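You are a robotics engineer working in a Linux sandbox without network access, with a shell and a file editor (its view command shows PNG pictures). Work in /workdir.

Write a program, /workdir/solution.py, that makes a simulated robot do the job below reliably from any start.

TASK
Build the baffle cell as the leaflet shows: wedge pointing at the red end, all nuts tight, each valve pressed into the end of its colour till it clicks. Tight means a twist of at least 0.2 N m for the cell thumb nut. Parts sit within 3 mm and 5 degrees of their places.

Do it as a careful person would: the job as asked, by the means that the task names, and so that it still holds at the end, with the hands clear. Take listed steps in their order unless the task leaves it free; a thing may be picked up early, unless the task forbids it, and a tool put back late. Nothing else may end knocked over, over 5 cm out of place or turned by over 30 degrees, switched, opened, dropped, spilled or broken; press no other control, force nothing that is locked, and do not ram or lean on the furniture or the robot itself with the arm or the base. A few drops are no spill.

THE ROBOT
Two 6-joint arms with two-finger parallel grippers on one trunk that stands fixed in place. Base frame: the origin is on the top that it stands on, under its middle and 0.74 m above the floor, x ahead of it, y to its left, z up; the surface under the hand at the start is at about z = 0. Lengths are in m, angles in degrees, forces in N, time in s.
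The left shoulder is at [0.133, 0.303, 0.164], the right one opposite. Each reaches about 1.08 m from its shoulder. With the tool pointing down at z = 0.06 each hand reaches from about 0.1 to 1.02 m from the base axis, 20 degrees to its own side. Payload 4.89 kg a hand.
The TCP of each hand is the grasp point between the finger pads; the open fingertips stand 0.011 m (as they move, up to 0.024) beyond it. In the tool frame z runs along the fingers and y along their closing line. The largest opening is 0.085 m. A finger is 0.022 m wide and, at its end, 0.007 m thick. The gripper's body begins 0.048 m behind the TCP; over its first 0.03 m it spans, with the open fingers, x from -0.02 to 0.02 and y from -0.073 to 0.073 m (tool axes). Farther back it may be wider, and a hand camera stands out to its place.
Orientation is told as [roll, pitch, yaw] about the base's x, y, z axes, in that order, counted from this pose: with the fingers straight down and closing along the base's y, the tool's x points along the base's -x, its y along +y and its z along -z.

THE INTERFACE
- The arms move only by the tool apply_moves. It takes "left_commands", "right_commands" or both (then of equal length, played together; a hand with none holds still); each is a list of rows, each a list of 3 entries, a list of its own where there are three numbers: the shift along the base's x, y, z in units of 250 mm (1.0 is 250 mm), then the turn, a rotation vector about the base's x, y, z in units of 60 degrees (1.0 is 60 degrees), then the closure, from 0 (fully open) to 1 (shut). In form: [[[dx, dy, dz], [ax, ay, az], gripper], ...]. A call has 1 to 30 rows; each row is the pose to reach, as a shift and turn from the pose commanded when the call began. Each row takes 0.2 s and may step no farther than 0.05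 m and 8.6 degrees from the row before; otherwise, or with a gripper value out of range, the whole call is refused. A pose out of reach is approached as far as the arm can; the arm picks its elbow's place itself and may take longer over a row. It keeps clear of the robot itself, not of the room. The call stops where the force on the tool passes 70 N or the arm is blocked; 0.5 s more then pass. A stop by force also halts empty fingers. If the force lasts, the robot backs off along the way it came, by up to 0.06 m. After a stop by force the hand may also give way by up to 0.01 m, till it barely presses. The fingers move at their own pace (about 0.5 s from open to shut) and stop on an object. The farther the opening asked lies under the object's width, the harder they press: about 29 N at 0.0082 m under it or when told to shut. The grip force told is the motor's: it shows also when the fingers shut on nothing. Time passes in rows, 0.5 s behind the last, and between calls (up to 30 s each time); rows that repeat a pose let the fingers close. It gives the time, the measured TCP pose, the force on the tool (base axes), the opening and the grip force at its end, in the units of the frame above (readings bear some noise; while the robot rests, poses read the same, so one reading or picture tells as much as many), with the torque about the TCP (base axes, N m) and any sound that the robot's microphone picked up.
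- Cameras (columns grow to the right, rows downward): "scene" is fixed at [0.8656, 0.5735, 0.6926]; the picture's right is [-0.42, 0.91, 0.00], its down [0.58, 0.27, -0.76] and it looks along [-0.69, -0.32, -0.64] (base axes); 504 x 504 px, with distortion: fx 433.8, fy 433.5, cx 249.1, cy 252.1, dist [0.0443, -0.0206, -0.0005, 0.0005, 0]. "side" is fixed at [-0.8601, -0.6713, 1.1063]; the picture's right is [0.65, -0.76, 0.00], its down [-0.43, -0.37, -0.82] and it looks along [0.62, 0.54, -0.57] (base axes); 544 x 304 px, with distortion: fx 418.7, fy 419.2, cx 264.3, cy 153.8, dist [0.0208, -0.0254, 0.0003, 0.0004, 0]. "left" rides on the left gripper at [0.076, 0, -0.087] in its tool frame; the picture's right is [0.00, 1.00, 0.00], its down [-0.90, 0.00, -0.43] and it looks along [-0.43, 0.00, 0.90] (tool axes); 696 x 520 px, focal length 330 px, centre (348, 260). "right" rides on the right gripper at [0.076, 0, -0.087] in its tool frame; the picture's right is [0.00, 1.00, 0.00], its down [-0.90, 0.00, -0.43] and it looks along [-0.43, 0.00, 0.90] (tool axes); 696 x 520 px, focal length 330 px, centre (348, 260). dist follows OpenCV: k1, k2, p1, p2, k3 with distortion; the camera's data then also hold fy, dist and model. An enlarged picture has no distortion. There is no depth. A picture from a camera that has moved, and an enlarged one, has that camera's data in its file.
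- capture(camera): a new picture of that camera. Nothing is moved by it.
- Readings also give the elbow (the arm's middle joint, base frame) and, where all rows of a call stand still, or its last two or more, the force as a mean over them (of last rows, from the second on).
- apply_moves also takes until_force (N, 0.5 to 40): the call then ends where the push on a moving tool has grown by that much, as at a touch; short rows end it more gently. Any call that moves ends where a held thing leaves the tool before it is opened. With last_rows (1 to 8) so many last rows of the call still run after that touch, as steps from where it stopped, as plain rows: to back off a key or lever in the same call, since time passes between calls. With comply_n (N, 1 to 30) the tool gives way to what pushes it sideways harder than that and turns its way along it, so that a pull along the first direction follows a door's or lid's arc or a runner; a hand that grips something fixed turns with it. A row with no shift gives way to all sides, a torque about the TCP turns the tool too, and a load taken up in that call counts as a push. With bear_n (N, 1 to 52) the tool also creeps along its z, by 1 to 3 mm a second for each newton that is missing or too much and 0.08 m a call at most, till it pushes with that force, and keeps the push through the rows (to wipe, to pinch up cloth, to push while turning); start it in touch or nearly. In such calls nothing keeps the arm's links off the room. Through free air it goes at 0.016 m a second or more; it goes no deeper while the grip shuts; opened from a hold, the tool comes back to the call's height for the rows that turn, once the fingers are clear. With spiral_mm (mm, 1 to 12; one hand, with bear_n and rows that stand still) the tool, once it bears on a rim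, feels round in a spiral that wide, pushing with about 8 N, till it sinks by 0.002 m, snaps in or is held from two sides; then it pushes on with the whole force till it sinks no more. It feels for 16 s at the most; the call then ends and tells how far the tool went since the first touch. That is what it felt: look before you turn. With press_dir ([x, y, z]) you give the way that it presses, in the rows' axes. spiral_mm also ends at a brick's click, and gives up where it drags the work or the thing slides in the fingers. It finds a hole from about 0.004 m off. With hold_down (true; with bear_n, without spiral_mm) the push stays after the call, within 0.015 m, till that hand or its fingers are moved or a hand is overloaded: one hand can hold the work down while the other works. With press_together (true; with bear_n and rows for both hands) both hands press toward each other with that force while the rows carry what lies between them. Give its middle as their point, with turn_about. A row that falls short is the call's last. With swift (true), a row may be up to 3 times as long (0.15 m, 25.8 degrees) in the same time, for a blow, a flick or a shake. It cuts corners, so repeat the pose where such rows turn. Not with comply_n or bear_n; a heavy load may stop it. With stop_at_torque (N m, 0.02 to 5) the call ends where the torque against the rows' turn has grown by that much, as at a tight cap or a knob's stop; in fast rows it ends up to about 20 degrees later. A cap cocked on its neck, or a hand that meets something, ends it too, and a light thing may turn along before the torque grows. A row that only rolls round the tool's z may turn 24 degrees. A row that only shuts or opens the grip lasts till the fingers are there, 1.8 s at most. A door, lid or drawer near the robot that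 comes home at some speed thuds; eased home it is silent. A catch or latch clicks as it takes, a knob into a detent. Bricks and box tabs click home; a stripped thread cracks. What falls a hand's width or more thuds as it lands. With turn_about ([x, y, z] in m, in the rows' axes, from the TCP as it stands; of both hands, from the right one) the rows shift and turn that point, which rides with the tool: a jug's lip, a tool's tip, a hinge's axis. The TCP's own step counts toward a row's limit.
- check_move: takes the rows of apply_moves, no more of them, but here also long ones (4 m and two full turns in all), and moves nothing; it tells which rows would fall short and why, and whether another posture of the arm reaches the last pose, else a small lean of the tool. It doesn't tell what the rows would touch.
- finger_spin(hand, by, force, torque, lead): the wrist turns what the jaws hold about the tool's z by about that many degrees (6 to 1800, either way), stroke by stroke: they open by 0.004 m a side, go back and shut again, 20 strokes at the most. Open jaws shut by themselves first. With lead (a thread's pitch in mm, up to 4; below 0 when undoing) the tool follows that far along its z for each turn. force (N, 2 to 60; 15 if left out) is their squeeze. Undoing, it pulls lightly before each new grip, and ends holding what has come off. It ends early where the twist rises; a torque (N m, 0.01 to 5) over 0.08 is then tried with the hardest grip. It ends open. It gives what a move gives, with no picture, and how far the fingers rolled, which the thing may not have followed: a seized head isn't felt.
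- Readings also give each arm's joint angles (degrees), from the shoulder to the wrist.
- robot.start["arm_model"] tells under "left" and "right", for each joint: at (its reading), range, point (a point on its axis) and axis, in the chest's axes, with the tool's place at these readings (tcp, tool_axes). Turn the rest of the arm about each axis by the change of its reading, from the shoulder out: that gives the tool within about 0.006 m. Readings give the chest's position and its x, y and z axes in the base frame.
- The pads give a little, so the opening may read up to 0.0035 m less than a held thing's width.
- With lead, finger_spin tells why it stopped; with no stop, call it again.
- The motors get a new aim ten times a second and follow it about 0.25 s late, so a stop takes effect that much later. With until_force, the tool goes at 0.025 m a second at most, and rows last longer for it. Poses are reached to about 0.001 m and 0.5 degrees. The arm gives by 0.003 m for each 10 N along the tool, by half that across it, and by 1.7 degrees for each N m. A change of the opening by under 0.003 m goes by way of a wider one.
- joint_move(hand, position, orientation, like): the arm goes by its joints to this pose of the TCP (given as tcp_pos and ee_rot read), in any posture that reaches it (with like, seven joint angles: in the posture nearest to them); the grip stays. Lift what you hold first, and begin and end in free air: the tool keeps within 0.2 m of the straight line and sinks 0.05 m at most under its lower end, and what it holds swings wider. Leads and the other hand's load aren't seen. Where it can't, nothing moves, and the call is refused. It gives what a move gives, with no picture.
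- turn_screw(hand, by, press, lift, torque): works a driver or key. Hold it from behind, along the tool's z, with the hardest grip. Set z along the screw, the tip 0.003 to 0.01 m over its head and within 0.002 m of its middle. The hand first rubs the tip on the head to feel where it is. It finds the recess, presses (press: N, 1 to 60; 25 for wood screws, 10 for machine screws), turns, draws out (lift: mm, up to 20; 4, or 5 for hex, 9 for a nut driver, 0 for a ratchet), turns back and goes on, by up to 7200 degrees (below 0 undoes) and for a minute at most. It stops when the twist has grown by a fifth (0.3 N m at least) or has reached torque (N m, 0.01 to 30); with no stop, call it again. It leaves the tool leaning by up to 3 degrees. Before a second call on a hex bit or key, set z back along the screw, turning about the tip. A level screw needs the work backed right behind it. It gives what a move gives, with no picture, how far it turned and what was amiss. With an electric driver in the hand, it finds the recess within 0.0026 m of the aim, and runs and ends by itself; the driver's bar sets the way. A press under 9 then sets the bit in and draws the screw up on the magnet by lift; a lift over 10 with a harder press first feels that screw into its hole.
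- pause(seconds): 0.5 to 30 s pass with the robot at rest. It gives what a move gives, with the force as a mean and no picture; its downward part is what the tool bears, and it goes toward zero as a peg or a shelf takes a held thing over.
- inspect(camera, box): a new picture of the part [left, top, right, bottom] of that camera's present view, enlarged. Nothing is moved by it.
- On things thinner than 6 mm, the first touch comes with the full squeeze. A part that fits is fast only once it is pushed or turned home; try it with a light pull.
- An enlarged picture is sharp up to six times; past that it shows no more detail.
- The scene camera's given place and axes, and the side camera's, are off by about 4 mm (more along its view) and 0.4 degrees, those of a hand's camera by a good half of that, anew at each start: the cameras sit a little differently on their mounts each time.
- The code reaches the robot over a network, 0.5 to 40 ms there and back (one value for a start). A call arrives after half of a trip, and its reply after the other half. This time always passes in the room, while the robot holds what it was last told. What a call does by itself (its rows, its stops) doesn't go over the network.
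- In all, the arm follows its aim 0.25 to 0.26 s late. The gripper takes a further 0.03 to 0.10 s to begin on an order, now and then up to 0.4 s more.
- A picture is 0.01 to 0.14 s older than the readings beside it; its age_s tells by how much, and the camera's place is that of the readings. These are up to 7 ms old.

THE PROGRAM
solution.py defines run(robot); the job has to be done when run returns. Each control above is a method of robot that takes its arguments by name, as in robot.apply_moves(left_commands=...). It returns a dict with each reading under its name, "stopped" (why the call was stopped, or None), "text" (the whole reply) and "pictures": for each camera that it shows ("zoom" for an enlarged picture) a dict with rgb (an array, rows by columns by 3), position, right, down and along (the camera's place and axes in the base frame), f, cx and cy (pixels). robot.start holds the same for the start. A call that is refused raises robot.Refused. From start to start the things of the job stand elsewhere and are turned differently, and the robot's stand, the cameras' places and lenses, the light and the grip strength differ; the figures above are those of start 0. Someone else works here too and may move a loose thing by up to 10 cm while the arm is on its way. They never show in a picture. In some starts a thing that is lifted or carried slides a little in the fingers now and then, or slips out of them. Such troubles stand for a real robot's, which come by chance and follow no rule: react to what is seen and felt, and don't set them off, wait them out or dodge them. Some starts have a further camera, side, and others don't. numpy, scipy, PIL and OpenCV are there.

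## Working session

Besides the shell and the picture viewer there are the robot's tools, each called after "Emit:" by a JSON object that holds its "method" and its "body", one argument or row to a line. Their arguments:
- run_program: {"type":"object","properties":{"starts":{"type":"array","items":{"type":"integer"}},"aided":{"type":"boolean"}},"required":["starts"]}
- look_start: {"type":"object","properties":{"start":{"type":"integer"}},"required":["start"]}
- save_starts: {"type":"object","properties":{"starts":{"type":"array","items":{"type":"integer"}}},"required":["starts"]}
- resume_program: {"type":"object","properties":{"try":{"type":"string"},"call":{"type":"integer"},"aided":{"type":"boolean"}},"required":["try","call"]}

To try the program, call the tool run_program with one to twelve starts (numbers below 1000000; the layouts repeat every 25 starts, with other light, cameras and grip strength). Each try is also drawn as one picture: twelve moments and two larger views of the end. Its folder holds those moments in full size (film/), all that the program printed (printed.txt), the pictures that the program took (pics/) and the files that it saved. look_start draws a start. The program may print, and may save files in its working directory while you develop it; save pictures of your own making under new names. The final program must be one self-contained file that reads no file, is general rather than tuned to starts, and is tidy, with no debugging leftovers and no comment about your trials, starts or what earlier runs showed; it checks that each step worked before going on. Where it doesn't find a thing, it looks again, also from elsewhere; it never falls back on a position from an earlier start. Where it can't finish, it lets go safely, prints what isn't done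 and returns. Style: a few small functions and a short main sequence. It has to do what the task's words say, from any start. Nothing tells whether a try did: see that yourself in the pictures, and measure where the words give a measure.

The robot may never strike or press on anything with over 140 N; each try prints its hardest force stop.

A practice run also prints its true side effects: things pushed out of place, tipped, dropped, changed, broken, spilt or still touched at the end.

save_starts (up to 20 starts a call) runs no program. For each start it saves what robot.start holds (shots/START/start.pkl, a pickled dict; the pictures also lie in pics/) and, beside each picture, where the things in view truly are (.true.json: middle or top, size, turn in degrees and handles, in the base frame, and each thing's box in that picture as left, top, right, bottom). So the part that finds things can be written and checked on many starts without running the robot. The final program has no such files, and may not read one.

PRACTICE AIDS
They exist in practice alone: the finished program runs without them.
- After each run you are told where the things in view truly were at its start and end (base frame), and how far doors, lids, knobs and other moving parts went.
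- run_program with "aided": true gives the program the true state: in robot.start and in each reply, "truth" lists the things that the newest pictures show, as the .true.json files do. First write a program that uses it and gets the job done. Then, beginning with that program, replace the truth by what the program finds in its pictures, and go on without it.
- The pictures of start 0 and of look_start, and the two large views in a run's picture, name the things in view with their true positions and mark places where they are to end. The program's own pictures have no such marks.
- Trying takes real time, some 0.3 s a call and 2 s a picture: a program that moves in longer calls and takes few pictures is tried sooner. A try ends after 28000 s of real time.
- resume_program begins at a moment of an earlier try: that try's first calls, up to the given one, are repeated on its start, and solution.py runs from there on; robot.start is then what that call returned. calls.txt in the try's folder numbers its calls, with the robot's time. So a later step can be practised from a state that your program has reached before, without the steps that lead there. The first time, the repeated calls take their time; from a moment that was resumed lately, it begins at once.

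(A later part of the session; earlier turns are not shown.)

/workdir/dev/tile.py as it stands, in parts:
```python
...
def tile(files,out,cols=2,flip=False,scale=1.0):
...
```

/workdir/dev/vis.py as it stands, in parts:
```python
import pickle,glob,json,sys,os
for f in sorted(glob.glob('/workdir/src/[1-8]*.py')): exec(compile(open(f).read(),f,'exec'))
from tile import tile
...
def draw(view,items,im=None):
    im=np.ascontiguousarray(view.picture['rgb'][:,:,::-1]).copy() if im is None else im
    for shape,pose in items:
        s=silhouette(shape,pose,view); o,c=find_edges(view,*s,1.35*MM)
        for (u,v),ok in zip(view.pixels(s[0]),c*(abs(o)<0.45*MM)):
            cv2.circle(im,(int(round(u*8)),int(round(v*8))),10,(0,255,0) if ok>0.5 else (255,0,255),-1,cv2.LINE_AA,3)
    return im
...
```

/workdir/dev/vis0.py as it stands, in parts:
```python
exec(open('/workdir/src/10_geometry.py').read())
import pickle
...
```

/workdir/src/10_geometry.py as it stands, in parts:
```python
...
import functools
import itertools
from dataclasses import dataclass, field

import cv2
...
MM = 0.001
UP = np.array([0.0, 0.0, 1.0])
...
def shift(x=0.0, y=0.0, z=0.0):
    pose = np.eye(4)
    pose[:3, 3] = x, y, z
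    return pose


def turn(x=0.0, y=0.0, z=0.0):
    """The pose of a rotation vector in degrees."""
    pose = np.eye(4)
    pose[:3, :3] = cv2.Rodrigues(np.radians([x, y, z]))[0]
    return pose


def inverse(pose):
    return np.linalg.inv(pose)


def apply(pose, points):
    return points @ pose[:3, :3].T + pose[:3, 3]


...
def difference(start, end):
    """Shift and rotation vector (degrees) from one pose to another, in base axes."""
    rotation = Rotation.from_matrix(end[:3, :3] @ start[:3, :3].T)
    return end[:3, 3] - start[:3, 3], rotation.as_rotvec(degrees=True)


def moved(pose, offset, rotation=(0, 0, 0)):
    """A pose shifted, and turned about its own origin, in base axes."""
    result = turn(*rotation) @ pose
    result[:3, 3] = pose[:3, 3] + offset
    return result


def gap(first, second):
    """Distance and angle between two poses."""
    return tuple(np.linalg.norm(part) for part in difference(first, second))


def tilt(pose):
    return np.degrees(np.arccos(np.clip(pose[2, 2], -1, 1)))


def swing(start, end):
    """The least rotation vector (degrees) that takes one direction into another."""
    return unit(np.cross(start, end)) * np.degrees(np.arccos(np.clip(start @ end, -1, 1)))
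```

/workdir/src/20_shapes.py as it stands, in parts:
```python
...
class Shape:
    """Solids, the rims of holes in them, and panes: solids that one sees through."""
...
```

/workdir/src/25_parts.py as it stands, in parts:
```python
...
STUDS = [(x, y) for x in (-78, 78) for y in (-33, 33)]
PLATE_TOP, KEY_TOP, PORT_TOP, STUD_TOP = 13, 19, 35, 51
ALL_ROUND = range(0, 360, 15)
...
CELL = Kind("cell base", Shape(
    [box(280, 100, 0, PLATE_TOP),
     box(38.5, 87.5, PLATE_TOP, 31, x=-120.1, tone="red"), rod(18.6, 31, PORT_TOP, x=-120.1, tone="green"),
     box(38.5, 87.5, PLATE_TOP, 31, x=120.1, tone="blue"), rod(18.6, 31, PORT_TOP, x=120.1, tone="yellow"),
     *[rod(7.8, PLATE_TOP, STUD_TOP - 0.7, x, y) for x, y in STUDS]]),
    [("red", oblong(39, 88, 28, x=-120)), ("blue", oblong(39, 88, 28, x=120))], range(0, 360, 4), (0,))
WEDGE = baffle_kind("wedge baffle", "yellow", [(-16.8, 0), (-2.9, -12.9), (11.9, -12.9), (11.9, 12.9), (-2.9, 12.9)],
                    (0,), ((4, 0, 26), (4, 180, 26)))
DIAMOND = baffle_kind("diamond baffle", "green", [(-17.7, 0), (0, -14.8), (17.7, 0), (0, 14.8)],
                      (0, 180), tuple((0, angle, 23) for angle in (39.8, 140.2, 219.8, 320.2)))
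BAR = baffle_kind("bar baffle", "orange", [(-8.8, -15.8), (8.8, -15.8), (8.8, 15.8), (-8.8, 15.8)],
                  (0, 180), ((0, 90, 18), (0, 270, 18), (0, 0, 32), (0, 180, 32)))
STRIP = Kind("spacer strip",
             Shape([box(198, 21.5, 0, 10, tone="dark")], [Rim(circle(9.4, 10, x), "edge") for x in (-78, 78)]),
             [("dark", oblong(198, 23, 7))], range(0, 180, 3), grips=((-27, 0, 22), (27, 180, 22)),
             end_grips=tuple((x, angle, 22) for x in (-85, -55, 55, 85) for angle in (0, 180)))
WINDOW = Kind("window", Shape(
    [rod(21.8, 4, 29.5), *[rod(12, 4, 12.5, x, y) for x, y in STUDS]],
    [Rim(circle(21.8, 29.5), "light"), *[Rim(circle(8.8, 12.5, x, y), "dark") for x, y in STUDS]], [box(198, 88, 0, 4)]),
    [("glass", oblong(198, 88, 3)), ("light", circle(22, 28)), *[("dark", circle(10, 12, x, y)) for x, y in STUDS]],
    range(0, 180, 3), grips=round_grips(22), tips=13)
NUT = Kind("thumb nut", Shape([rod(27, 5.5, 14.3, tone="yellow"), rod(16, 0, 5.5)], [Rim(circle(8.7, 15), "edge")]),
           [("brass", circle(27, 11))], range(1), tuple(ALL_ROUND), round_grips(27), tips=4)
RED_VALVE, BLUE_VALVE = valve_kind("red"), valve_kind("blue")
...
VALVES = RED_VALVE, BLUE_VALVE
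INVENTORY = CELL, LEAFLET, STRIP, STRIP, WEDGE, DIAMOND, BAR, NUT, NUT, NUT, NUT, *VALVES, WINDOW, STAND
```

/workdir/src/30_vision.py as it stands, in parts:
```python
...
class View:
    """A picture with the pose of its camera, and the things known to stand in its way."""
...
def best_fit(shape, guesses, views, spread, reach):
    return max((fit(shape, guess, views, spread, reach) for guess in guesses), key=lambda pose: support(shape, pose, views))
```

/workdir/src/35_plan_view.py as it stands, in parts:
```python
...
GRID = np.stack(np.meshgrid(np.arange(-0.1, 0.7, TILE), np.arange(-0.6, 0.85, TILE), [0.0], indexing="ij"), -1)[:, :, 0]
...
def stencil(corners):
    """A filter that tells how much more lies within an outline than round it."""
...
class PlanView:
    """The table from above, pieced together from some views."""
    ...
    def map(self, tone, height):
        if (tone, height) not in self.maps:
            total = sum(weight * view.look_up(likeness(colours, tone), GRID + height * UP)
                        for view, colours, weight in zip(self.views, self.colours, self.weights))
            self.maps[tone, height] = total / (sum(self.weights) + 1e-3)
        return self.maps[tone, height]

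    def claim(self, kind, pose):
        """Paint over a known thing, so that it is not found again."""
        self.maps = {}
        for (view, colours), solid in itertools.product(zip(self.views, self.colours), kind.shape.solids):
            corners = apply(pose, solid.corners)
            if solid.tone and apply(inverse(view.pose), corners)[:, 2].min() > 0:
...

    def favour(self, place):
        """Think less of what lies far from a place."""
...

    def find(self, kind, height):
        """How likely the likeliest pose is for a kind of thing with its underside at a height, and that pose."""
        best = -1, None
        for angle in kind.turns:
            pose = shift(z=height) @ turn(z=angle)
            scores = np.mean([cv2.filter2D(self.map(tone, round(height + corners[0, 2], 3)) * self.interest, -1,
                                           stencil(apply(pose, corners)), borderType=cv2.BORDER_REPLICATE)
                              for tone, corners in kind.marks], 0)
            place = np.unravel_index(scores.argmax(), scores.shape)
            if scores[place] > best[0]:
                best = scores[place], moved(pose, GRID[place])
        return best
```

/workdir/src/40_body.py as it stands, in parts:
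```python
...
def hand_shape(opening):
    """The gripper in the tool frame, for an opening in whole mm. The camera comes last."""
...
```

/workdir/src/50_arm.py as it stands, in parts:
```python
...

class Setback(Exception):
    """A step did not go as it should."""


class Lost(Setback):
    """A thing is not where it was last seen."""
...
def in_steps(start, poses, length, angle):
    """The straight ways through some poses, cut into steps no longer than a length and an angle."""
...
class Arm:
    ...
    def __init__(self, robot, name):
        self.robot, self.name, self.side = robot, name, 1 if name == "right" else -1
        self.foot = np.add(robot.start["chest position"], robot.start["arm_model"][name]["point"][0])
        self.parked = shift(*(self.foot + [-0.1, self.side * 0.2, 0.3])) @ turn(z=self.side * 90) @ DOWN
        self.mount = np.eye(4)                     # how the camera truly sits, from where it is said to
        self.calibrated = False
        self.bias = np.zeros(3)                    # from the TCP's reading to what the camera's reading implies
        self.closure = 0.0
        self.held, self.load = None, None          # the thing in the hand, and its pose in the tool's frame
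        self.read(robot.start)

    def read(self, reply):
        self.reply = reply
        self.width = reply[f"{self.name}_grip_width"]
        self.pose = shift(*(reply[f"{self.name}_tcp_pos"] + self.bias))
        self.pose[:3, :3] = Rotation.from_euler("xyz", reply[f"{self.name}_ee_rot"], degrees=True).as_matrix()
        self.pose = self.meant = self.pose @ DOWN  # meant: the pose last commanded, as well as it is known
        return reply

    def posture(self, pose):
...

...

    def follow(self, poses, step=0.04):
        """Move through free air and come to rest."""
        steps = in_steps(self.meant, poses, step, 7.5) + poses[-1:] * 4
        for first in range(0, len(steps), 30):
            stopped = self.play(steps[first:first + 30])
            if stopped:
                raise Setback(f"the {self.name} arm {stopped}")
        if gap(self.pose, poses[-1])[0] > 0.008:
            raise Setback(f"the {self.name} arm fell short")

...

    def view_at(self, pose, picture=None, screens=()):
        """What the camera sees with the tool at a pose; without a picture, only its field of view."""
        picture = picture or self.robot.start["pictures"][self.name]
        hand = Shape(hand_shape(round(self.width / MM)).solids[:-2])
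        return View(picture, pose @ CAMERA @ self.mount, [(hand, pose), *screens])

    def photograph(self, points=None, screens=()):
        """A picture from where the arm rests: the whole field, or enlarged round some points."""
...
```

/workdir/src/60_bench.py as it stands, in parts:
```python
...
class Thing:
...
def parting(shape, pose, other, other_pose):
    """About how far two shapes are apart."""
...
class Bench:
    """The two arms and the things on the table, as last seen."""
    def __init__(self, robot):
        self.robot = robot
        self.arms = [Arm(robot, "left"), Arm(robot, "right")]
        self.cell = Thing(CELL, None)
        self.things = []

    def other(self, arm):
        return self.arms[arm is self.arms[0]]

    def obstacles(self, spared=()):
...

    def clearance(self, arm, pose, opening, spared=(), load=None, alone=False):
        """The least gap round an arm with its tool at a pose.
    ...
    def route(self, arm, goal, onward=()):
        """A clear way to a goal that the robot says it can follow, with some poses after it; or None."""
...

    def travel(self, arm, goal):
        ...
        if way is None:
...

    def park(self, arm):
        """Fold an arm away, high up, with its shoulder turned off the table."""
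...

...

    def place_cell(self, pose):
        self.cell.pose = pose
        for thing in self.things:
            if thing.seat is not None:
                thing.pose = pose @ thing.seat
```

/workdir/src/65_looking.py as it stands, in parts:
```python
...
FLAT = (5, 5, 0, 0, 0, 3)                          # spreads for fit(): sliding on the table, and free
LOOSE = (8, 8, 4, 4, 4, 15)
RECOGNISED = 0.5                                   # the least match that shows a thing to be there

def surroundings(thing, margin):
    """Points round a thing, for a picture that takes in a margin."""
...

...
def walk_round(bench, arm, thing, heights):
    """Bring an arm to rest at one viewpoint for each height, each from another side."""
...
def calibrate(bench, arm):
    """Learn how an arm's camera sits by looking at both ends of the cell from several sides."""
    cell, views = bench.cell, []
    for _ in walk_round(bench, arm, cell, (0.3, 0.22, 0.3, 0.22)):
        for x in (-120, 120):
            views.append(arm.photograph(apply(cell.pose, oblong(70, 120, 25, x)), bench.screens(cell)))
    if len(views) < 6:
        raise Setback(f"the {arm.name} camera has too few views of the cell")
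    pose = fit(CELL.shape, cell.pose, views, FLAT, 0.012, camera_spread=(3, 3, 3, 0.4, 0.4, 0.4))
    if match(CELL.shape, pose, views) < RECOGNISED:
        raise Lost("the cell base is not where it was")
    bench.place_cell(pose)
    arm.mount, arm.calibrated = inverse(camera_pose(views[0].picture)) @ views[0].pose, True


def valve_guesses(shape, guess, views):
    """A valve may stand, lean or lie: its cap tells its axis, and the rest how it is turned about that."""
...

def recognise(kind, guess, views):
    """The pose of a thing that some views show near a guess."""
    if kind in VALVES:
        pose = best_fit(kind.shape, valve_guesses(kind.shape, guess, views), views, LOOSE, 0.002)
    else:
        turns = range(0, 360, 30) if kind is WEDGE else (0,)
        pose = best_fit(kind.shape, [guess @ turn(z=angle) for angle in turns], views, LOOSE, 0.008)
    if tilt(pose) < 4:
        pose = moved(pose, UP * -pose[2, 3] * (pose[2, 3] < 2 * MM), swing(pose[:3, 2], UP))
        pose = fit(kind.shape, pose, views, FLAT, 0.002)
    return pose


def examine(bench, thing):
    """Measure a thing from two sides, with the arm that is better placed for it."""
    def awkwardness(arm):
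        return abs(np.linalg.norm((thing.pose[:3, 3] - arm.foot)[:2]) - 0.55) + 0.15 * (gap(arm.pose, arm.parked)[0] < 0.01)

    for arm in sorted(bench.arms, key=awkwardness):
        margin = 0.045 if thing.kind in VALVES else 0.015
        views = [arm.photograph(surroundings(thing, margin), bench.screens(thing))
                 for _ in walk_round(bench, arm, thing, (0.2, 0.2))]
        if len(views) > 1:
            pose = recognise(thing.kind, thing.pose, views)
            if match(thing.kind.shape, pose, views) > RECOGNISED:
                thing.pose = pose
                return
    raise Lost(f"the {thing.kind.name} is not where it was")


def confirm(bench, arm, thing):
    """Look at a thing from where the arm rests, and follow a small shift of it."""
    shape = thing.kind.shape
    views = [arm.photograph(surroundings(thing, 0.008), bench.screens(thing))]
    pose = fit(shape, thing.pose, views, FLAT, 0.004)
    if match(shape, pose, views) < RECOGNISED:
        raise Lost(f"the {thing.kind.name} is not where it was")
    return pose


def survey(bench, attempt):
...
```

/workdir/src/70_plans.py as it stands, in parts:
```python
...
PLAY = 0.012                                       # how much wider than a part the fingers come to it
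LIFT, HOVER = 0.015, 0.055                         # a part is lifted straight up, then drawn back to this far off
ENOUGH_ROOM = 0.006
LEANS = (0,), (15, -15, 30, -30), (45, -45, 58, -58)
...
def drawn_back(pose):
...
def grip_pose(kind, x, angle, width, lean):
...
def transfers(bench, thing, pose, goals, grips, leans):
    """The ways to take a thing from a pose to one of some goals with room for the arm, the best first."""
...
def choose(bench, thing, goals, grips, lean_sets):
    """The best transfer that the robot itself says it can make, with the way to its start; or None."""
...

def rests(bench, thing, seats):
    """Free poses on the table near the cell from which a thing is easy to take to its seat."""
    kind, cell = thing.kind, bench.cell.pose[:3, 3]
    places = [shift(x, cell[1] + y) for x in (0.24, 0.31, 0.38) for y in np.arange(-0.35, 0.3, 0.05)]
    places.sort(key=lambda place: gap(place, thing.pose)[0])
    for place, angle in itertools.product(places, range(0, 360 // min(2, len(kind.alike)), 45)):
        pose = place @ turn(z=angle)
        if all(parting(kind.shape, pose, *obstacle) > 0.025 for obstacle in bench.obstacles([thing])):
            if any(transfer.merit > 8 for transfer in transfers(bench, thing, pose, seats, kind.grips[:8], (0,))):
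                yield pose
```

View /tmp/a.jpg

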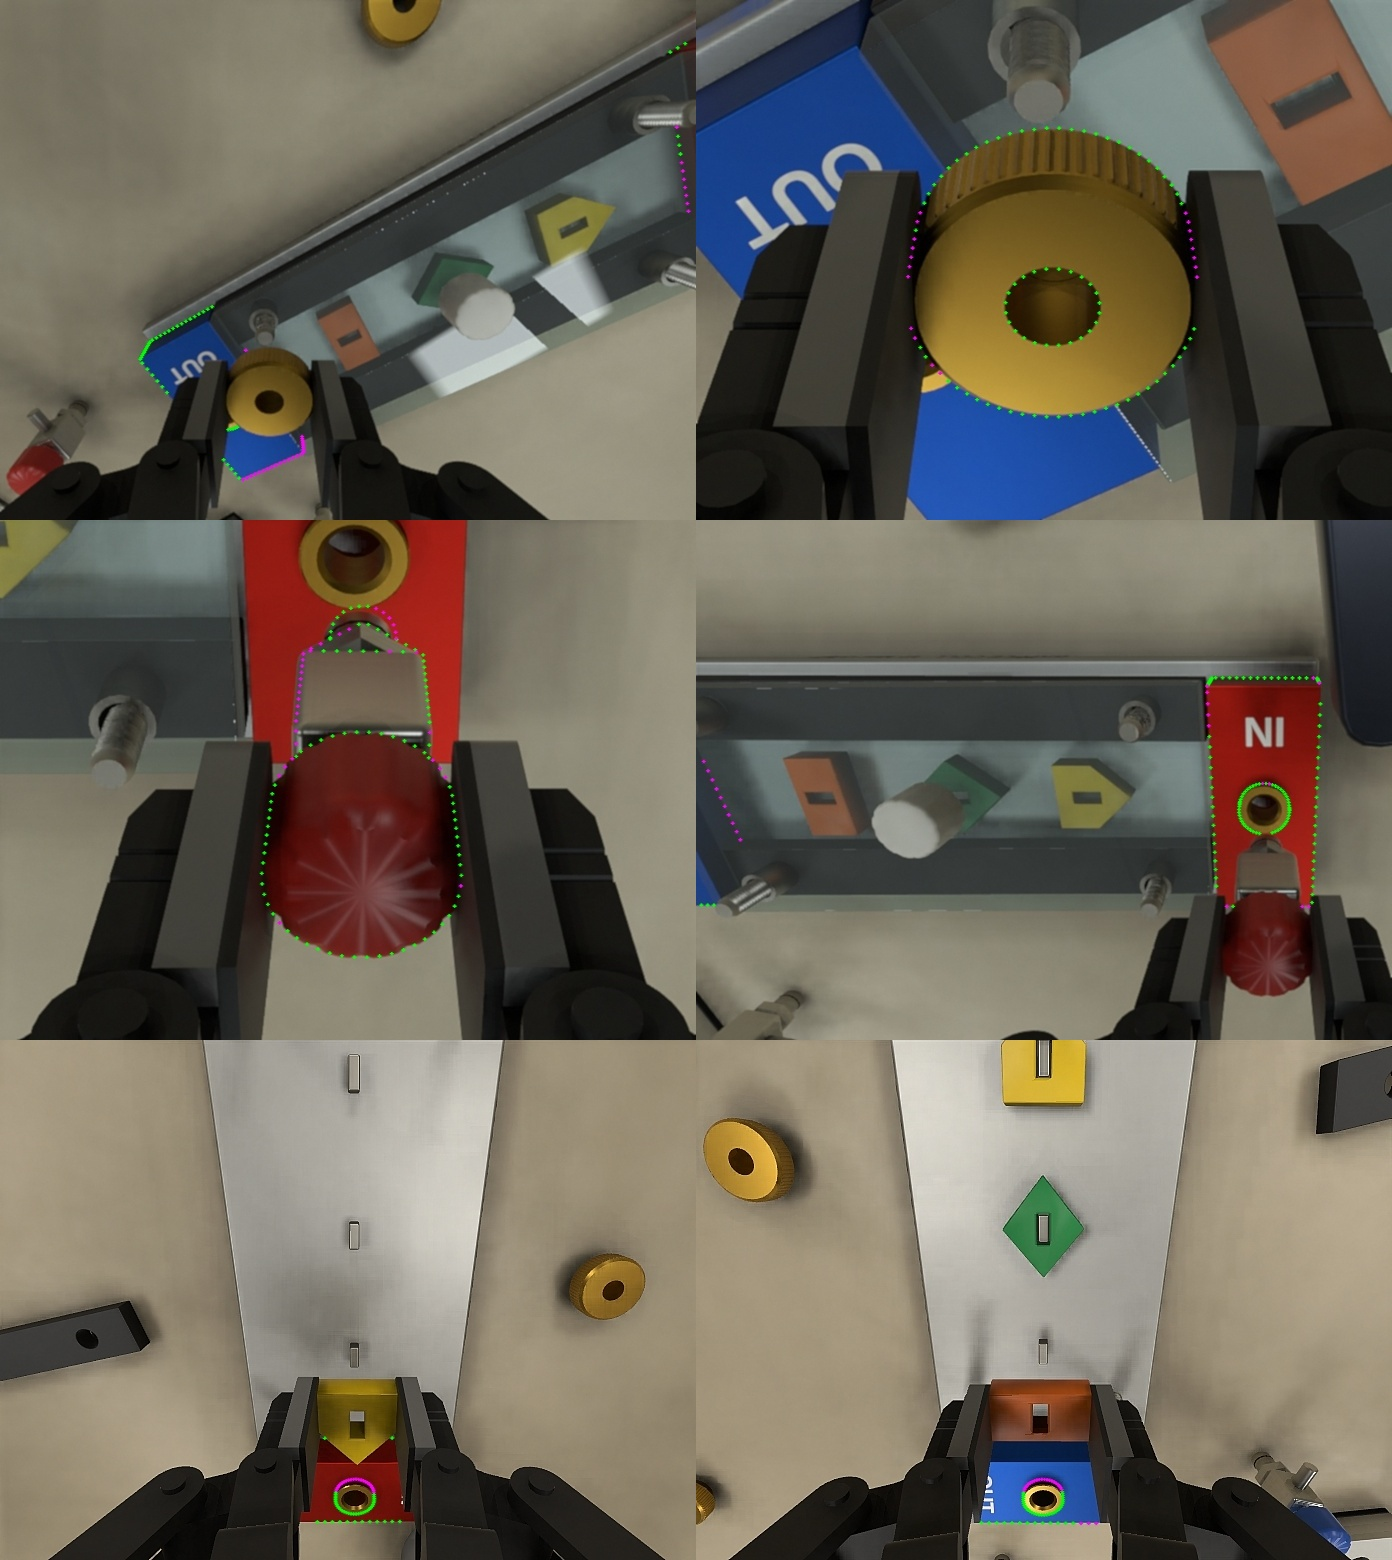

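```bash
cd /workdir; python3 - <<'E'
def sub(f,a,b):
    s=open(f).read(); assert s.count(a)==1,(f,a,s.count(a)); open(f,'w').write(s.replace(a,b))
sub('src/10_geometry.py','import itertools\nfrom dataclasses import dataclass, field','import itertools\nfrom contextlib import suppress\nfrom dataclasses import dataclass')
sub('dev/vis.py','[1-8]*.py','[1-9]*.py')
s=open('src/50_arm.py').read()
a=s.index('    def follow('); b=s.index('    def view_at(')
s=s[:a]+'''    def follow(self, poses, step=0.04, **options):
        """Move through free air and come to rest."""
        goal = poses[-1]
        for _ in range(20):
            steps = in_steps(self.meant, poses, step, 7.5) or [goal]
            steps, poses = steps[:26], steps[26:]
            stopped = self.play(steps + [goal] * (0 if poses else 4), **options)
            short = gap(self.pose, steps[-1])[0]
            if stopped or short > 0.03:
                raise Setback(f"the {self.name} arm {stopped or 'fell short'}")
            if not poses and short < 0.004:
                return
            poses = poses or [goal]
        raise Setback(f"the {self.name} arm fell short")

    def aim(self, target):
        """Come down gently to a pose in short stages, each of which corrects the last."""
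        for height in (0.006, 0.003, 0):
            self.follow([moved(target, height * UP)], step=0.01, until_force=12)

    def feel(self, target, force):
        """Move slowly toward a pose; tells whether a touch ended the move."""
        steps = in_steps(self.meant, [target], max(0.003, gap(self.meant, target)[0] / 26), 3)
        return bool(self.play(steps + [target] * 3, until_force=force))

    def bear_down(self, force, **options):
        self.play([self.meant] * 4, bear_n=force, press_dir=[0, 0, -1], **options)

    def ease(self):
        """Take the weight of the arm off what it rests on."""
        push = self.reply[f"{self.name}_ft_force"][2]
        if push > 4:
            self.play([moved(self.meant, GIVE * push * UP)] * 3)

    def set_opening(self, opening):
        closure = float(np.clip(1 - opening / FULL_OPENING, 0, 1))
        if closure != self.closure:
            self.closure = closure
            self.play([self.meant] * 2)

'''+s[b:]
s=s.replace('''        self.read(robot.start)
''','''        self.sounds = ""
        self.read(robot.start)
''').replace('''        self.reply = reply
''','''        self.reply = reply
        self.sounds += "".join(line for line in reply["text"].splitlines() if line.startswith("heard"))
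''').replace('''class Setback(Exception):''','''GIVE = 0.0003                                      # how far the arm yields for each newton


class Setback(Exception):''')
open('src/50_arm.py','w').write(s)

sub('src/60_bench.py','''    def place_cell(self, pose):
        self.cell.pose = pose
        for thing in self.things:
            if thing.seat is not None:
                thing.pose = pose @ thing.seat''','''    def place(self, thing, pose):
        """Note where a thing is. What is fitted to the cell goes with it."""
        thing.pose = pose
        for part in self.things if thing is self.cell else ():
            if part.seat is not None:
                part.pose = pose @ part.seat

    def loose(self, kind):
        return [thing for thing in self.things if thing.kind is kind and thing.seat is None]''')
sub('src/60_bench.py','''        self.things = []
''','''        self.things = []
        self.misses = []                           # things that a close look did not find where they seemed to be
''')
sub('src/35_plan_view.py','''    def find(self, kind, height):
        """How likely the likeliest pose is for a kind of thing with its underside at a height, and that pose."""
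        best = -1, None
''','''    def find(self, kind, height, doubted=()):
        """How likely the likeliest pose is for a kind of thing with its underside at a height, and that pose."""
        best = -1, None
        trust = 0.6 ** sum(np.linalg.norm((GRID - place)[..., :2], axis=-1) < 0.025 for place in doubted)
''')
sub('src/35_plan_view.py','''            scores = np.mean([cv2.filter2D(self.map(tone, round(height + corners[0, 2], 3)) * self.interest, -1,
                                           stencil(apply(pose, corners)), borderType=cv2.BORDER_REPLICATE)
                              for tone, corners in kind.marks], 0)
''','''            scores = trust * np.mean([cv2.filter2D(self.map(tone, round(height + corners[0, 2], 3)) * self.interest, -1,
                                                   stencil(apply(pose, corners)), borderType=cv2.BORDER_REPLICATE)
                                      for tone, corners in kind.marks], 0)
''')
s=open('src/65_looking.py').read()
s=s.replace('RECOGNISED = 0.5 ','RECOGNISED = 0.45')
s=s.replace('bench.place_cell(pose)','bench.place(cell, pose)')
a=s.index('def recognise(')
s=s[:a]+'''def recognise(kind, guess, views):
    """The pose of a thing that some views show near a guess."""
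    if kind is CELL:
        return fit(kind.shape, guess, views, FLAT, 0.012)
    if kind in VALVES:
        pose = best_fit(kind.shape, valve_guesses(kind.shape, guess, views), views, LOOSE, 0.002)
    else:
        turns = range(0, 360, 30) if kind is WEDGE else (0,)
        pose = best_fit(kind.shape, [guess @ turn(z=angle) for angle in turns], views, LOOSE, 0.008)
    if tilt(pose) < 3:
        pose = moved(pose, UP * -pose[2, 3] * (pose[2, 3] < 2 * MM), swing(pose[:3, 2], UP))
        pose = fit(kind.shape, pose, views, FLAT, 0.002)
    return pose


def examine(bench, thing, arms=None):
    """Measure a thing from two sides, with the arm that is better placed for it."""
    def awkwardness(arm):
        parked = gap(arm.pose, arm.parked)[0] < 0.01
        return abs(np.linalg.norm((thing.pose[:3, 3] - arm.foot)[:2]) - 0.55) + 0.25 * parked

    margin = 0.045 if thing.kind in VALVES else 0.015
    height = 0.26 if thing.kind is CELL else 0.2
    for arm in arms or sorted(bench.arms, key=awkwardness):
        views = [arm.photograph(surroundings(thing, margin), bench.screens(thing))
                 for _ in walk_round(bench, arm, thing, (height, height))]
        if len(views) > 1:
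            pose = recognise(thing.kind, thing.pose, views)
            if match(thing.kind.shape, pose, views) > RECOGNISED:
                return bench.place(thing, pose)
    bench.misses.append(Thing(thing.kind, thing.pose))
    raise Lost(f"the {thing.kind.name} is not where it was")


def confirm(bench, arm, thing, spread=FLAT, reach=0.004):
    """Look at a thing from where the arm rests, and follow a small shift of it."""
    shape = thing.kind.shape
    views = [arm.photograph(surroundings(thing, 0.008), bench.screens(thing))]
    pose = fit(shape, thing.pose, views, spread, reach)
    if match(shape, pose, views) < RECOGNISED:
        raise Lost(f"the {thing.kind.name} is not where it was")
    bench.place(thing, pose)


def overview(bench, attempt):
    """The table as both cameras see it from high up; each attempt looks from other places."""
    views = []
    for arm in bench.arms[::-1]:
        bench.park(bench.other(arm))
        arm.set_opening(FULL_OPENING)
        for y in (0.3, 0.02, -0.27) if arm.side > 0 else (0.62, 0.3, 0):
            x = (0.33, 0.39, 0.27)[attempt % 3]
            bench.travel(arm, shift(x, -arm.side * y, 0.36) @ turn(z=arm.side * 90) @ DOWN)
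            screens = [(each.posture(each.pose), np.eye(4)) for each in bench.arms]
            views.append(arm.photograph(screens=[*screens, (TRUNK, np.eye(4))]))
    return PlanView(views)


def note_things(bench, table):
    """Note where the cell and the loose things are in a plan view."""
    bench.place(bench.cell, table.find(CELL, 0)[1])
    table.favour(bench.cell.pose[:3, 3])
    bench.things = [bench.cell] + [thing for thing in bench.things if thing.seat is not None]
    wanted = list(INVENTORY)
    for thing in bench.things:
        table.claim(thing.kind, thing.pose)
        wanted.remove(thing.kind)
    for kind in wanted:
        heights = (0.004, -0.02, -0.04) if kind in VALVES else (0,)
        doubted = [miss.pose[:3, 3] for miss in bench.misses if miss.kind is kind]
        score, pose = max((table.find(kind, height, doubted) for height in heights), key=lambda found: found[0])
        if score > 0.05:
            bench.things.append(Thing(kind, pose))
            table.claim(kind, pose)


def survey(bench, attempt):
    """Find everything afresh. The valves get a close look at once, as they may stand or lie."""
    note_things(bench, overview(bench, attempt))
    if all(arm.calibrated for arm in bench.arms):
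        examine(bench, bench.cell)
    for arm in bench.arms:
        if not arm.calibrated:
            calibrate(bench, arm)
    for valve in bench.loose(RED_VALVE) + bench.loose(BLUE_VALVE):
        with suppress(Lost):
            examine(bench, valve)
'''
open('src/65_looking.py','w').write(s)

s=open('src/70_plans.py').read()
a=s.index('def rests(')
s=s[:a]+'''def free_places(bench, thing):
    """Poses on the bare table near the cell where a thing could be put, the nearest first."""
    places = [shift(x, bench.cell.pose[1, 3] + y) for x in (0.24, 0.31, 0.38) for y in np.arange(-0.35, 0.26, 0.05)]
    places.sort(key=lambda place: gap(place, thing.pose)[0])
    for place, angle in itertools.product(places, range(0, 360 // min(2, len(thing.kind.alike)), 45)):
        pose = place @ turn(z=angle)
        if all(parting(thing.kind.shape, pose, *obstacle) > 0.025 for obstacle in bench.obstacles([thing])):
            yield pose


def alike_poses(kind, pose):
    return [pose @ turn(z=angle) for angle in kind.alike]


def choose_detour(bench, thing, goals):
    """A transfer to a free place from which a thing is easy to take to its goal, with the way to its start."""
    kind = thing.kind
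    handy = (pose for pose in free_places(bench, thing)
             if any(plan.merit > 8 for plan in transfers(bench, thing, pose, goals, kind.grips[:12], (0,))))
    for _ in range(3):
        rests = [pose for rest in itertools.islice(handy, 8) for pose in alike_poses(kind, rest)]
        plan = choose(bench, thing, rests, kind.grips + kind.end_grips, LEANS)
        if plan:
            return plan
    raise Setback(f"no hand can get at the {kind.name}")


def choose_spin(bench, nut):
    """The arm with the most room to turn all round over a nut, and its grip with the wrist at mid travel."""
    def grip_at(arm, roll):
        grip = grip_pose(NUT, *NUT.grips[0], 0)
        return grip @ turn(z=roll - arm.posture(nut.pose @ grip).roll)

    def merit(arm):
        room = min(bench.clearance(arm, nut.pose @ grip_at(arm, roll), 0.04, [nut, bench.cell], alone=True)
                   for roll in range(-160, 161, 40))
        return min(room, ENOUGH_ROOM) / MM - gap(arm.pose, nut.pose)[0]

    arm = max(bench.arms, key=merit)
    return arm, grip_at(arm, 0)
'''
open('src/70_plans.py','w').write(s)
E
cat > src/80_handling.py <<'E'
# ---------------------------------------------------------------- taking and placing

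def check_hold(arm):
    """The fingers must stand as far apart as one of the held thing's grips is wide."""
    kind = arm.held.kind
    if all(abs(arm.width - width * MM + 0.001) > 0.004 for _, _, width in kind.grips):
        raise Lost(f"the {kind.name} is not in the hand")


def look_in_hand(arm):
    """Measure how the held thing sits in the fingers."""
    check_hold(arm)
    thing, shape = arm.held, arm.held.kind.shape
    thing.pose = arm.pose @ arm.load
    views = [arm.view_at(np.eye(4), arm.photograph(surroundings(thing, 0.008)).picture)]
    load = fit(shape, arm.load, views, (2, 1, 0.3, 0.3, 1, 2), 0.002)
    if gap(load, arm.load)[0] > 1.2 * MM or match(shape, load, views) < RECOGNISED + 0.1:
        load = fit(shape, arm.load, views, (6, 1, 6, 1, 10, 4), 0.008)
    if match(shape, load, views) < RECOGNISED:
        raise Setback(f"the {thing.kind.name} sits badly in the hand")
    arm.load, thing.pose = load, arm.pose @ load


def reach_round(bench, arm, thing, grip):
    """From close above a thing, bring the open fingers down on both sides of it."""
    confirm(bench, arm, thing)
    grasp = thing.pose @ grip
    arm.aim(moved(grasp, LIFT * UP))
    if arm.feel(grasp, 6):
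        if gap(arm.pose, grasp)[0] > 0.003:
            raise Setback(f"the fingers met something beside the {thing.kind.name}")
        arm.follow([moved(arm.pose, MM * UP)])
    confirm(bench, arm, thing)


def take(bench, thing, transfer, way):
    arm = transfer.arm
    arm.follow(way)
    reach_round(bench, arm, thing, transfer.grip)
    arm.set_opening(0)
    arm.held, arm.load = thing, inverse(arm.pose) @ thing.pose
    check_hold(arm)
    grasp = arm.meant
    if arm.feel(moved(grasp, LIFT * UP), 10):
        let_go(arm)
        raise Setback(f"the {thing.kind.name} does not come free")
    arm.follow([drawn_back(grasp)], step=0.015)
    check_hold(arm)


def holding_at(arm, pose, height=0.0):
    """The tool pose that puts the held thing a height over a pose."""
    return moved(pose, height * UP) @ inverse(arm.load)


def height_over(arm, pose):
    return (arm.pose @ arm.load)[2, 3] - pose[2, 3]


def let_go(arm):
    arm.ease()
    arm.held.pose, arm.held = arm.pose @ arm.load, None
    arm.set_opening(arm.width + PLAY / 2 + 0.001)
    arm.follow([moved(arm.pose, LIFT * UP), drawn_back(arm.pose)], step=0.015)


def set_down(bench, arm, pose):
    """Stand the held thing on the table."""
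    bench.travel(arm, holding_at(arm, pose, HOVER))
    with suppress(Setback):
        look_in_hand(arm)
    arm.follow([holding_at(arm, pose, HOVER - 0.01)])
    if not arm.feel(holding_at(arm, pose, 0.006), 4):
        arm.feel(holding_at(arm, pose, -0.002), 3)
    let_go(arm)


def put_aside(bench, arm):
    """Stand the held thing on the nearest free place that the hand gets to."""
    thing = arm.held
    thing.pose = arm.pose @ arm.load
    for pose in free_places(bench, thing):
        if (bench.clearance(arm, holding_at(arm, pose, 0.003), arm.width + PLAY / 2, [thing]) > 0.002
                and bench.route(arm, holding_at(arm, pose, HOVER), [holding_at(arm, pose)] * 2)):
            return set_down(bench, arm, pose)
    raise Setback(f"there is no place to put the {thing.kind.name} down")


def free_hands(bench):
    """After a setback: draw the hands up out of the work, and put down what they hold."""
    for arm in bench.arms:
        if arm.width < 0.004:
            arm.held = None
        if arm.pose[2, 3] < 0.13:
            arm.ease()
            if arm.feel(moved(arm.pose, (0.13 - arm.pose[2, 3]) * UP), 12) and arm.held:
                let_go(arm)
        if arm.held:
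            put_aside(bench, arm)
E
cat > src/90_main.py <<'E'
# ---------------------------------------------------------------- the leaflet's steps

ATTEMPTS = 6
THREAD_PITCH, THREAD_LENGTH, TIGHT = 1.25, 7, 0.3  # mm, mm, N m


@dataclass(eq=False)
class Step:
    kind: Kind
    seat: np.ndarray          # the part's place in the cell's frame
    entry: float              # how far over that it first meets the cell
    part: Thing = None


def leaflet_steps():
    """What goes where, in the leaflet's order. The nuts go on crosswise, as far as their thread begins."""
    nut_height = SLEEVE_TOP + THREAD_LENGTH
    rows = [(WEDGE, -52, 0, PLATE_TOP, KEY_TOP), (DIAMOND, 0, 0, PLATE_TOP, KEY_TOP), (BAR, 52, 0, PLATE_TOP, KEY_TOP),
            (STRIP, 0, 33, PLATE_TOP, STUD_TOP), (STRIP, 0, -33, PLATE_TOP, STUD_TOP), (WINDOW, 0, 0, 23, STUD_TOP),
            *[(NUT, *STUDS[i], nut_height, STUD_TOP) for i in (0, 3, 1, 2)],
            (RED_VALVE, -120.1, 0, 23, PORT_TOP), (BLUE_VALVE, 120.1, 0, 23, PORT_TOP)]
    return [Step(kind, shift(x * MM, y * MM, z * MM), (top - z) * MM) for kind, x, y, z, top in rows]


def fetch(bench, step):
    """Take up a part for a step, by way of a handier place if need be. Tells the arm and the part's seat."""
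    parts = bench.loose(step.kind)
    if not parts:
        raise Lost(f"no {step.kind.name} is to be seen")
    goals = alike_poses(step.kind, bench.cell.pose @ step.seat)
    part = min(parts, key=lambda thing: gap(thing.pose, goals[0])[0])
    for _ in range(3):
        examine(bench, part)
        plan = choose(bench, part, goals, step.kind.grips, LEANS)
        transfer, way = plan or choose_detour(bench, part, goals)
        take(bench, part, transfer, way)
        if plan:
            return transfer.arm, inverse(bench.cell.pose) @ transfer.goal
        set_down(bench, transfer.arm, transfer.goal)
    raise Setback(f"no hand can take the {step.kind.name} to its place")


def present(bench, arm, seat, entry):
    """Bring the held part to just over its entry, by a fresh look at it and at the cell. Tells its goal."""
    over = max(entry + 0.02, 0.04)
    bench.travel(arm, holding_at(arm, bench.cell.pose @ seat, over))
    try:
        confirm(bench, arm, bench.cell, (0.2, 0.2, 0, 0, 0, 0.05), 0.0015)
    except Lost:
        examine(bench, bench.cell, [arm])
        bench.travel(arm, holding_at(arm, bench.cell.pose @ seat, over))
    look_in_hand(arm)
    goal = bench.cell.pose @ seat
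    arm.aim(holding_at(arm, goal, entry + 0.003))
    return goal


def lower(arm, goal, entry):
    """Lower the held part onto its goal, feeling round for the way in if it stops short. Tells if it is there."""
    arm.feel(holding_at(arm, goal, -0.002), 5)
    if height_over(arm, goal) > entry - 0.003:
        arm.bear_down(8, spiral_mm=3)
    elif height_over(arm, goal) > 1.5 * MM:
        arm.bear_down(10)
    return height_over(arm, goal) < 2 * MM


def press_home(arm):
    """Press the held valve harder and harder until it clicks. Tells whether it did."""
    for force in (12, 19, 26, None):
        if "snap" in arm.sounds or "click" in arm.sounds:
            return True
        if force:
            arm.bear_down(force)
    return False


def insert(bench, arm, seat, entry):
    """Put the held part into its seat and let go of it."""
    kind = arm.held.kind
    for attempt in range(3):
        goal = present(bench, arm, seat, entry)
        arm.sounds = ""
        home = lower(arm, goal, entry)
        if kind in VALVES:
            home = height_over(arm, goal) < entry / 2 and press_home(arm)
        if home:
            arm.held.seat = seat
            return let_go(arm)
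        arm.ease()
        arm.follow([moved(arm.pose, (entry + 0.02 - height_over(arm, goal)) * UP)], step=0.005, until_force=15)
        examine(bench, bench.cell, [arm])
    raise Setback(f"the {kind.name} does not go into its place")


def misfit(bench, part):
    """Measure the cell and a fitted part. Tells whether the part is out of its seat."""
    examine(bench, bench.cell)
    examine(bench, part)
    offset, rotation = min((difference(pose, part.pose) for pose in alike_poses(part.kind, bench.cell.pose @ part.seat)),
                           key=lambda error: np.linalg.norm(error[1]))
    angle = tilt(part.pose) if part.kind is NUT else np.linalg.norm(rotation)
    return np.hypot(*offset[:2]) > 2.5 * MM or offset[2] > 2 * MM or angle > 4.5


def fit_part(bench, step):
    """Put a step's part in its place, unless it is there already, and see that it sits right."""
    if step.part is None:
        arm, seat = fetch(bench, step)
        part = arm.held
        try:
            insert(bench, arm, seat, step.entry)
        finally:
            step.part = part if part.seat is not None else None
    if misfit(bench, step.part):
        step.part.seat, step.part = None, None
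        raise Setback(f"the {step.kind.name} does not sit right")


def tighten(bench, step):
    """Run a nut down its stud until it is tight, and see that it lies on the window."""
    nut = step.part
    examine(bench, nut)
    arm, grip = choose_spin(bench, nut)
    bench.park(bench.other(arm))
    arm.set_opening(0.027 + PLAY)
    bench.travel(arm, drawn_back(nut.pose @ grip))
    reach_round(bench, arm, nut, grip)
    for _ in range(5):
        reply = arm.read(bench.robot.finger_spin(hand=arm.name, by=1080, force=15, torque=TIGHT, lead=THREAD_PITCH))
        if reply["stopped"]:
            break
    arm.closure = 1 - arm.width / FULL_OPENING
    arm.follow([moved(arm.pose, HOVER * UP)], step=0.015)
    nut.seat = moved(step.seat, -THREAD_LENGTH * MM * UP)
    if "torque asked" not in (reply["stopped"] or "") or misfit(bench, nut):
        raise Setback("a thumb nut is not tight")


def persist(bench, action, step):
    """Do an action. After a setback, free the hands, look everything over anew and try again."""
    for attempt in range(ATTEMPTS):
        try:
            if attempt or not bench.things:
                free_hands(bench)
                survey(bench, attempt)
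            return action(bench, step)
        except (Setback, bench.robot.Refused) as setback:
            print(f"Setback: {setback}.")
    raise Setback(f"the {step.kind.name} could not be fitted")


def run(robot):
    bench, steps = Bench(robot), leaflet_steps()
    try:
        for arm in bench.arms:
            arm.follow([moved(arm.pose, (0.38 - arm.pose[2, 3]) * UP)])
        while steps:
            persist(bench, fit_part, steps[0])
            if steps[0].kind is NUT:
                persist(bench, tighten, steps[0])
            steps.pop(0)
        print("The baffle cell is built.")
    except (Setback, robot.Refused) as setback:
        print(f"Stopped: {setback}. Not done: {', '.join(step.kind.name for step in steps)}.")
    with suppress(Setback, robot.Refused):
        free_hands(bench)
        for arm in bench.arms:
            bench.park(arm)
E
sed -i 's/^PLATE_TOP, KEY_TOP, PORT_TOP, STUD_TOP = 13, 19, 35, 51/PLATE_TOP, KEY_TOP, PORT_TOP, SLEEVE_TOP, STUD_TOP = 13, 19, 35, 35, 51/' src/25_parts.py
cat > dev/h.py <<'E'
"""development harness: tracing and overlays"""
import vis,time,os,pickle,sys,builtins
from vis import *
STATE={'n':0,'out':'.','t':0,'calls':0}
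LOG=[]
def note(*a):
    with open('log.txt','a') as f: builtins.print(f"[{STATE['t']:6.1f} #{STATE['calls']}]",*a,file=f)
def say(*a): note(*a); builtins.print(f"[{STATE['t']:.0f}]",*a,flush=True)
def mm(P): return (P[:3,3]*1000).round(1), difference(np.eye(4),P)[1].round(1)
def overlay(tag,shape,pose,views):
    STATE['n']+=1
    tile([draw(v,[(shape,pose)]) for v in views],f"{STATE['out']}/o{STATE['n']:03d}_{tag}.jpg",min(4,len(views)))
NAME={id(k.shape):k.name for k in vis.INVENTORY}
def pack(v):
    sc=[]
    for s,p in v.screens:
        sc.append((NAME.get(id(s)) or (s if isinstance(s,vis.Posture) else ('trunk' if s is vis.TRUNK else ('hand',round(2*(s.solids[0].corners[:,1].max()*-1000))))),p))
    return cv2.imencode('.jpg',v.picture['rgb'],[1,97])[1],{k:x for k,x in v.picture.items() if k!='rgb'},v.pose,sc
def unpack(d):
    im,pic,pose,sc=d; S={k.name:k.shape for k in vis.INVENTORY}; S['trunk']=vis.TRUNK
    return vis.View({**pic,'rgb':cv2.imdecode(im,1)},pose,[(vis.Shape(vis.hand_shape(s[1]).solids[:-2]) if isinstance(s,tuple) else S[s] if isinstance(s,str) else s,p) for s,p in sc])
def load(f):
    d=pickle.load(open(f,'rb')); d['views']=[unpack(v) for v in d['views']]; d['kind']=[k for k in vis.INVENTORY if k.name==d['name']][0] if d['name'] else None; return d
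def dump(tag,name,pose,guess,views):
    pickle.dump(dict(name=name,pose=pose,guess=guess,views=[pack(v) for v in views]),open(f"o{STATE['n']:03d}_{tag}.pkl",'wb'))
class Counting:
    def __init__(s,r): s._r=r; s.start=r.start; s.Refused=r.Refused
    def __getattr__(s,n):
        f=getattr(s._r,n)
        def call(**k):
            STATE['calls']+=1; r=f(**k); STATE['t']=r.get('time',STATE['t'])
            if n=='finger_spin': note('spin',r.get('fingers rolled'),r.get('strokes'),r['stopped'],r[k['hand']+'_tcp_pos'])
            for l in r['text'].split('\n'):
                if l.startswith('heard'): note(l)
            return r
        return call
def trace(robot):
    g=vars(vis); STATE['t']=robot.start['time']; A=g['Arm']; g['print']=say
    m=g['match']
    def match(shape,pose,views):
        r=m(shape,pose,views); fr=sys._getframe(1); f=fr.f_code.co_name
        if f in('calibrate','examine','confirm','look_in_hand'):
            key=(f,id(views),pose.tobytes())
            if key!=STATE.get('key'):
                STATE['key']=key; L=fr.f_locals; name=NAME[id(shape)]; guess=L['arm'].load if f=='look_in_hand' else L['thing'].pose if 'thing' in L else pose
                overlay(f,shape,pose,views); d=difference(guess,pose)
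                note(f"o{STATE['n']:03d}",f,name,L['arm'].name,round(r,2),*mm(pose),'moved',(d[0]/MM).round(1),d[1].round(1))
                if f!='calibrate' and (r<0.6 or 'valve' in name or f=='look_in_hand' or (f=='examine' and name!='cell base')): dump(f,name,pose,guess,views)
        return r
    g['match']=match
    pl=A.play
    def play(self,poses,**o):
        r=pl(self,poses,**o)
        if r or (o and o.get('until_force')!=12): note('play',o,r and r[15:70],'off',(difference(poses[-1],self.pose)[0]*1000).round(1),'F',self.reply[self.name+'_ft_force'],'w',self.width)
        return r
    A.play=play
    def wrap(name,before=None,after=None):
        f=g[name]
        def w(*a,**k):
            if before: before(*a,**k)
            t0=time.process_time(); r=f(*a,**k)
            if after: after(r,time.process_time()-t0,*a,**k)
            return r
        g[name]=w
    def plan(r,dt,b,thing,goals,grips,leans):
        note('choose',thing.kind.name,r and (r[0].arm.name,round(r[0].merit,1),*mm(r[0].grip)),round(dt,1))
    wrap('choose',after=plan)
    wrap('choose_detour',before=lambda *a:say('detour',a[1].kind.name),after=lambda r,dt,*a:note('detour to',*mm(r[0].goal),round(dt,1)))
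    wrap('lower',after=lambda r,dt,arm,goal,entry:note('lower',r,round(vis.height_over(arm,goal)/MM,1)))
    def persist(b,action,step): note('=====',action.__name__,step.kind.name); store(b,step)
    wrap('persist',before=persist)
    def mis(r,dt,b,p):
        e=min((difference(q,inverse(b.cell.pose)@p.pose) for q in vis.alike_poses(p.kind,p.seat)),key=lambda e:np.linalg.norm(e[1])); note('misfit',p.kind.name,r,(e[0]/MM).round(1),e[1].round(1))
    wrap('misfit',after=mis)
    def things(r,dt,b,table):
        STATE['n']+=1; dump('survey',None,None,None,table.views)
        note(f"o{STATE['n']:03d} things",round(dt,1),[(t.kind.name,*(t.pose[:3,3]/MM).round().astype(int).tolist()) for t in b.things if t.seat is None])
    wrap('note_things',after=things)
    return Counting(robot)
def store(b,step):
    if b.things: pickle.dump(([(t.kind.name,t.pose,t.seat) for t in b.things],[(a.mount,a.bias,a.closure) for a in b.arms]),open(f"state{STATE['calls']:04d}.pkl",'wb'))
def restore(robot,file):
    st=dict(robot.start); pics=dict(st.get('pictures') or {})
    for n in ('left','right'):
        if n not in pics: pics[n]=robot.capture(camera=n)['pictures'][n]
    st['pictures']=pics; robot.start=st
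    things,arms=pickle.load(open(f'/workdir/runs/{file}','rb'))
    b=vis.Bench(robot); K={k.name:k for k in vis.INVENTORY}
    b.things=[vis.Thing(K[n],p,s) for n,p,s in things]; b.cell=b.things[0]
    for a,(m,bi,c) in zip(b.arms,arms): a.mount,a.bias,a.closure,a.calibrated=m,bi,c,True; a.read(robot.start)
    steps=vis.leaflet_steps()
    for s in steps:
        for t in b.things:
            if t.kind is s.kind and t.seat is not None and gap(t.seat,s.seat)[0]<0.01: s.part=t
    return b,steps
E
cat > dev/sol_dev.py <<'E'
import sys
sys.path.insert(0,'/workdir/dev')
import h,vis
def run(robot):
    vis.run(h.trace(robot))
E
cp dev/sol_dev.py solution.py; cd dev; python3 -c "import h"
```

```text
(no output)
```

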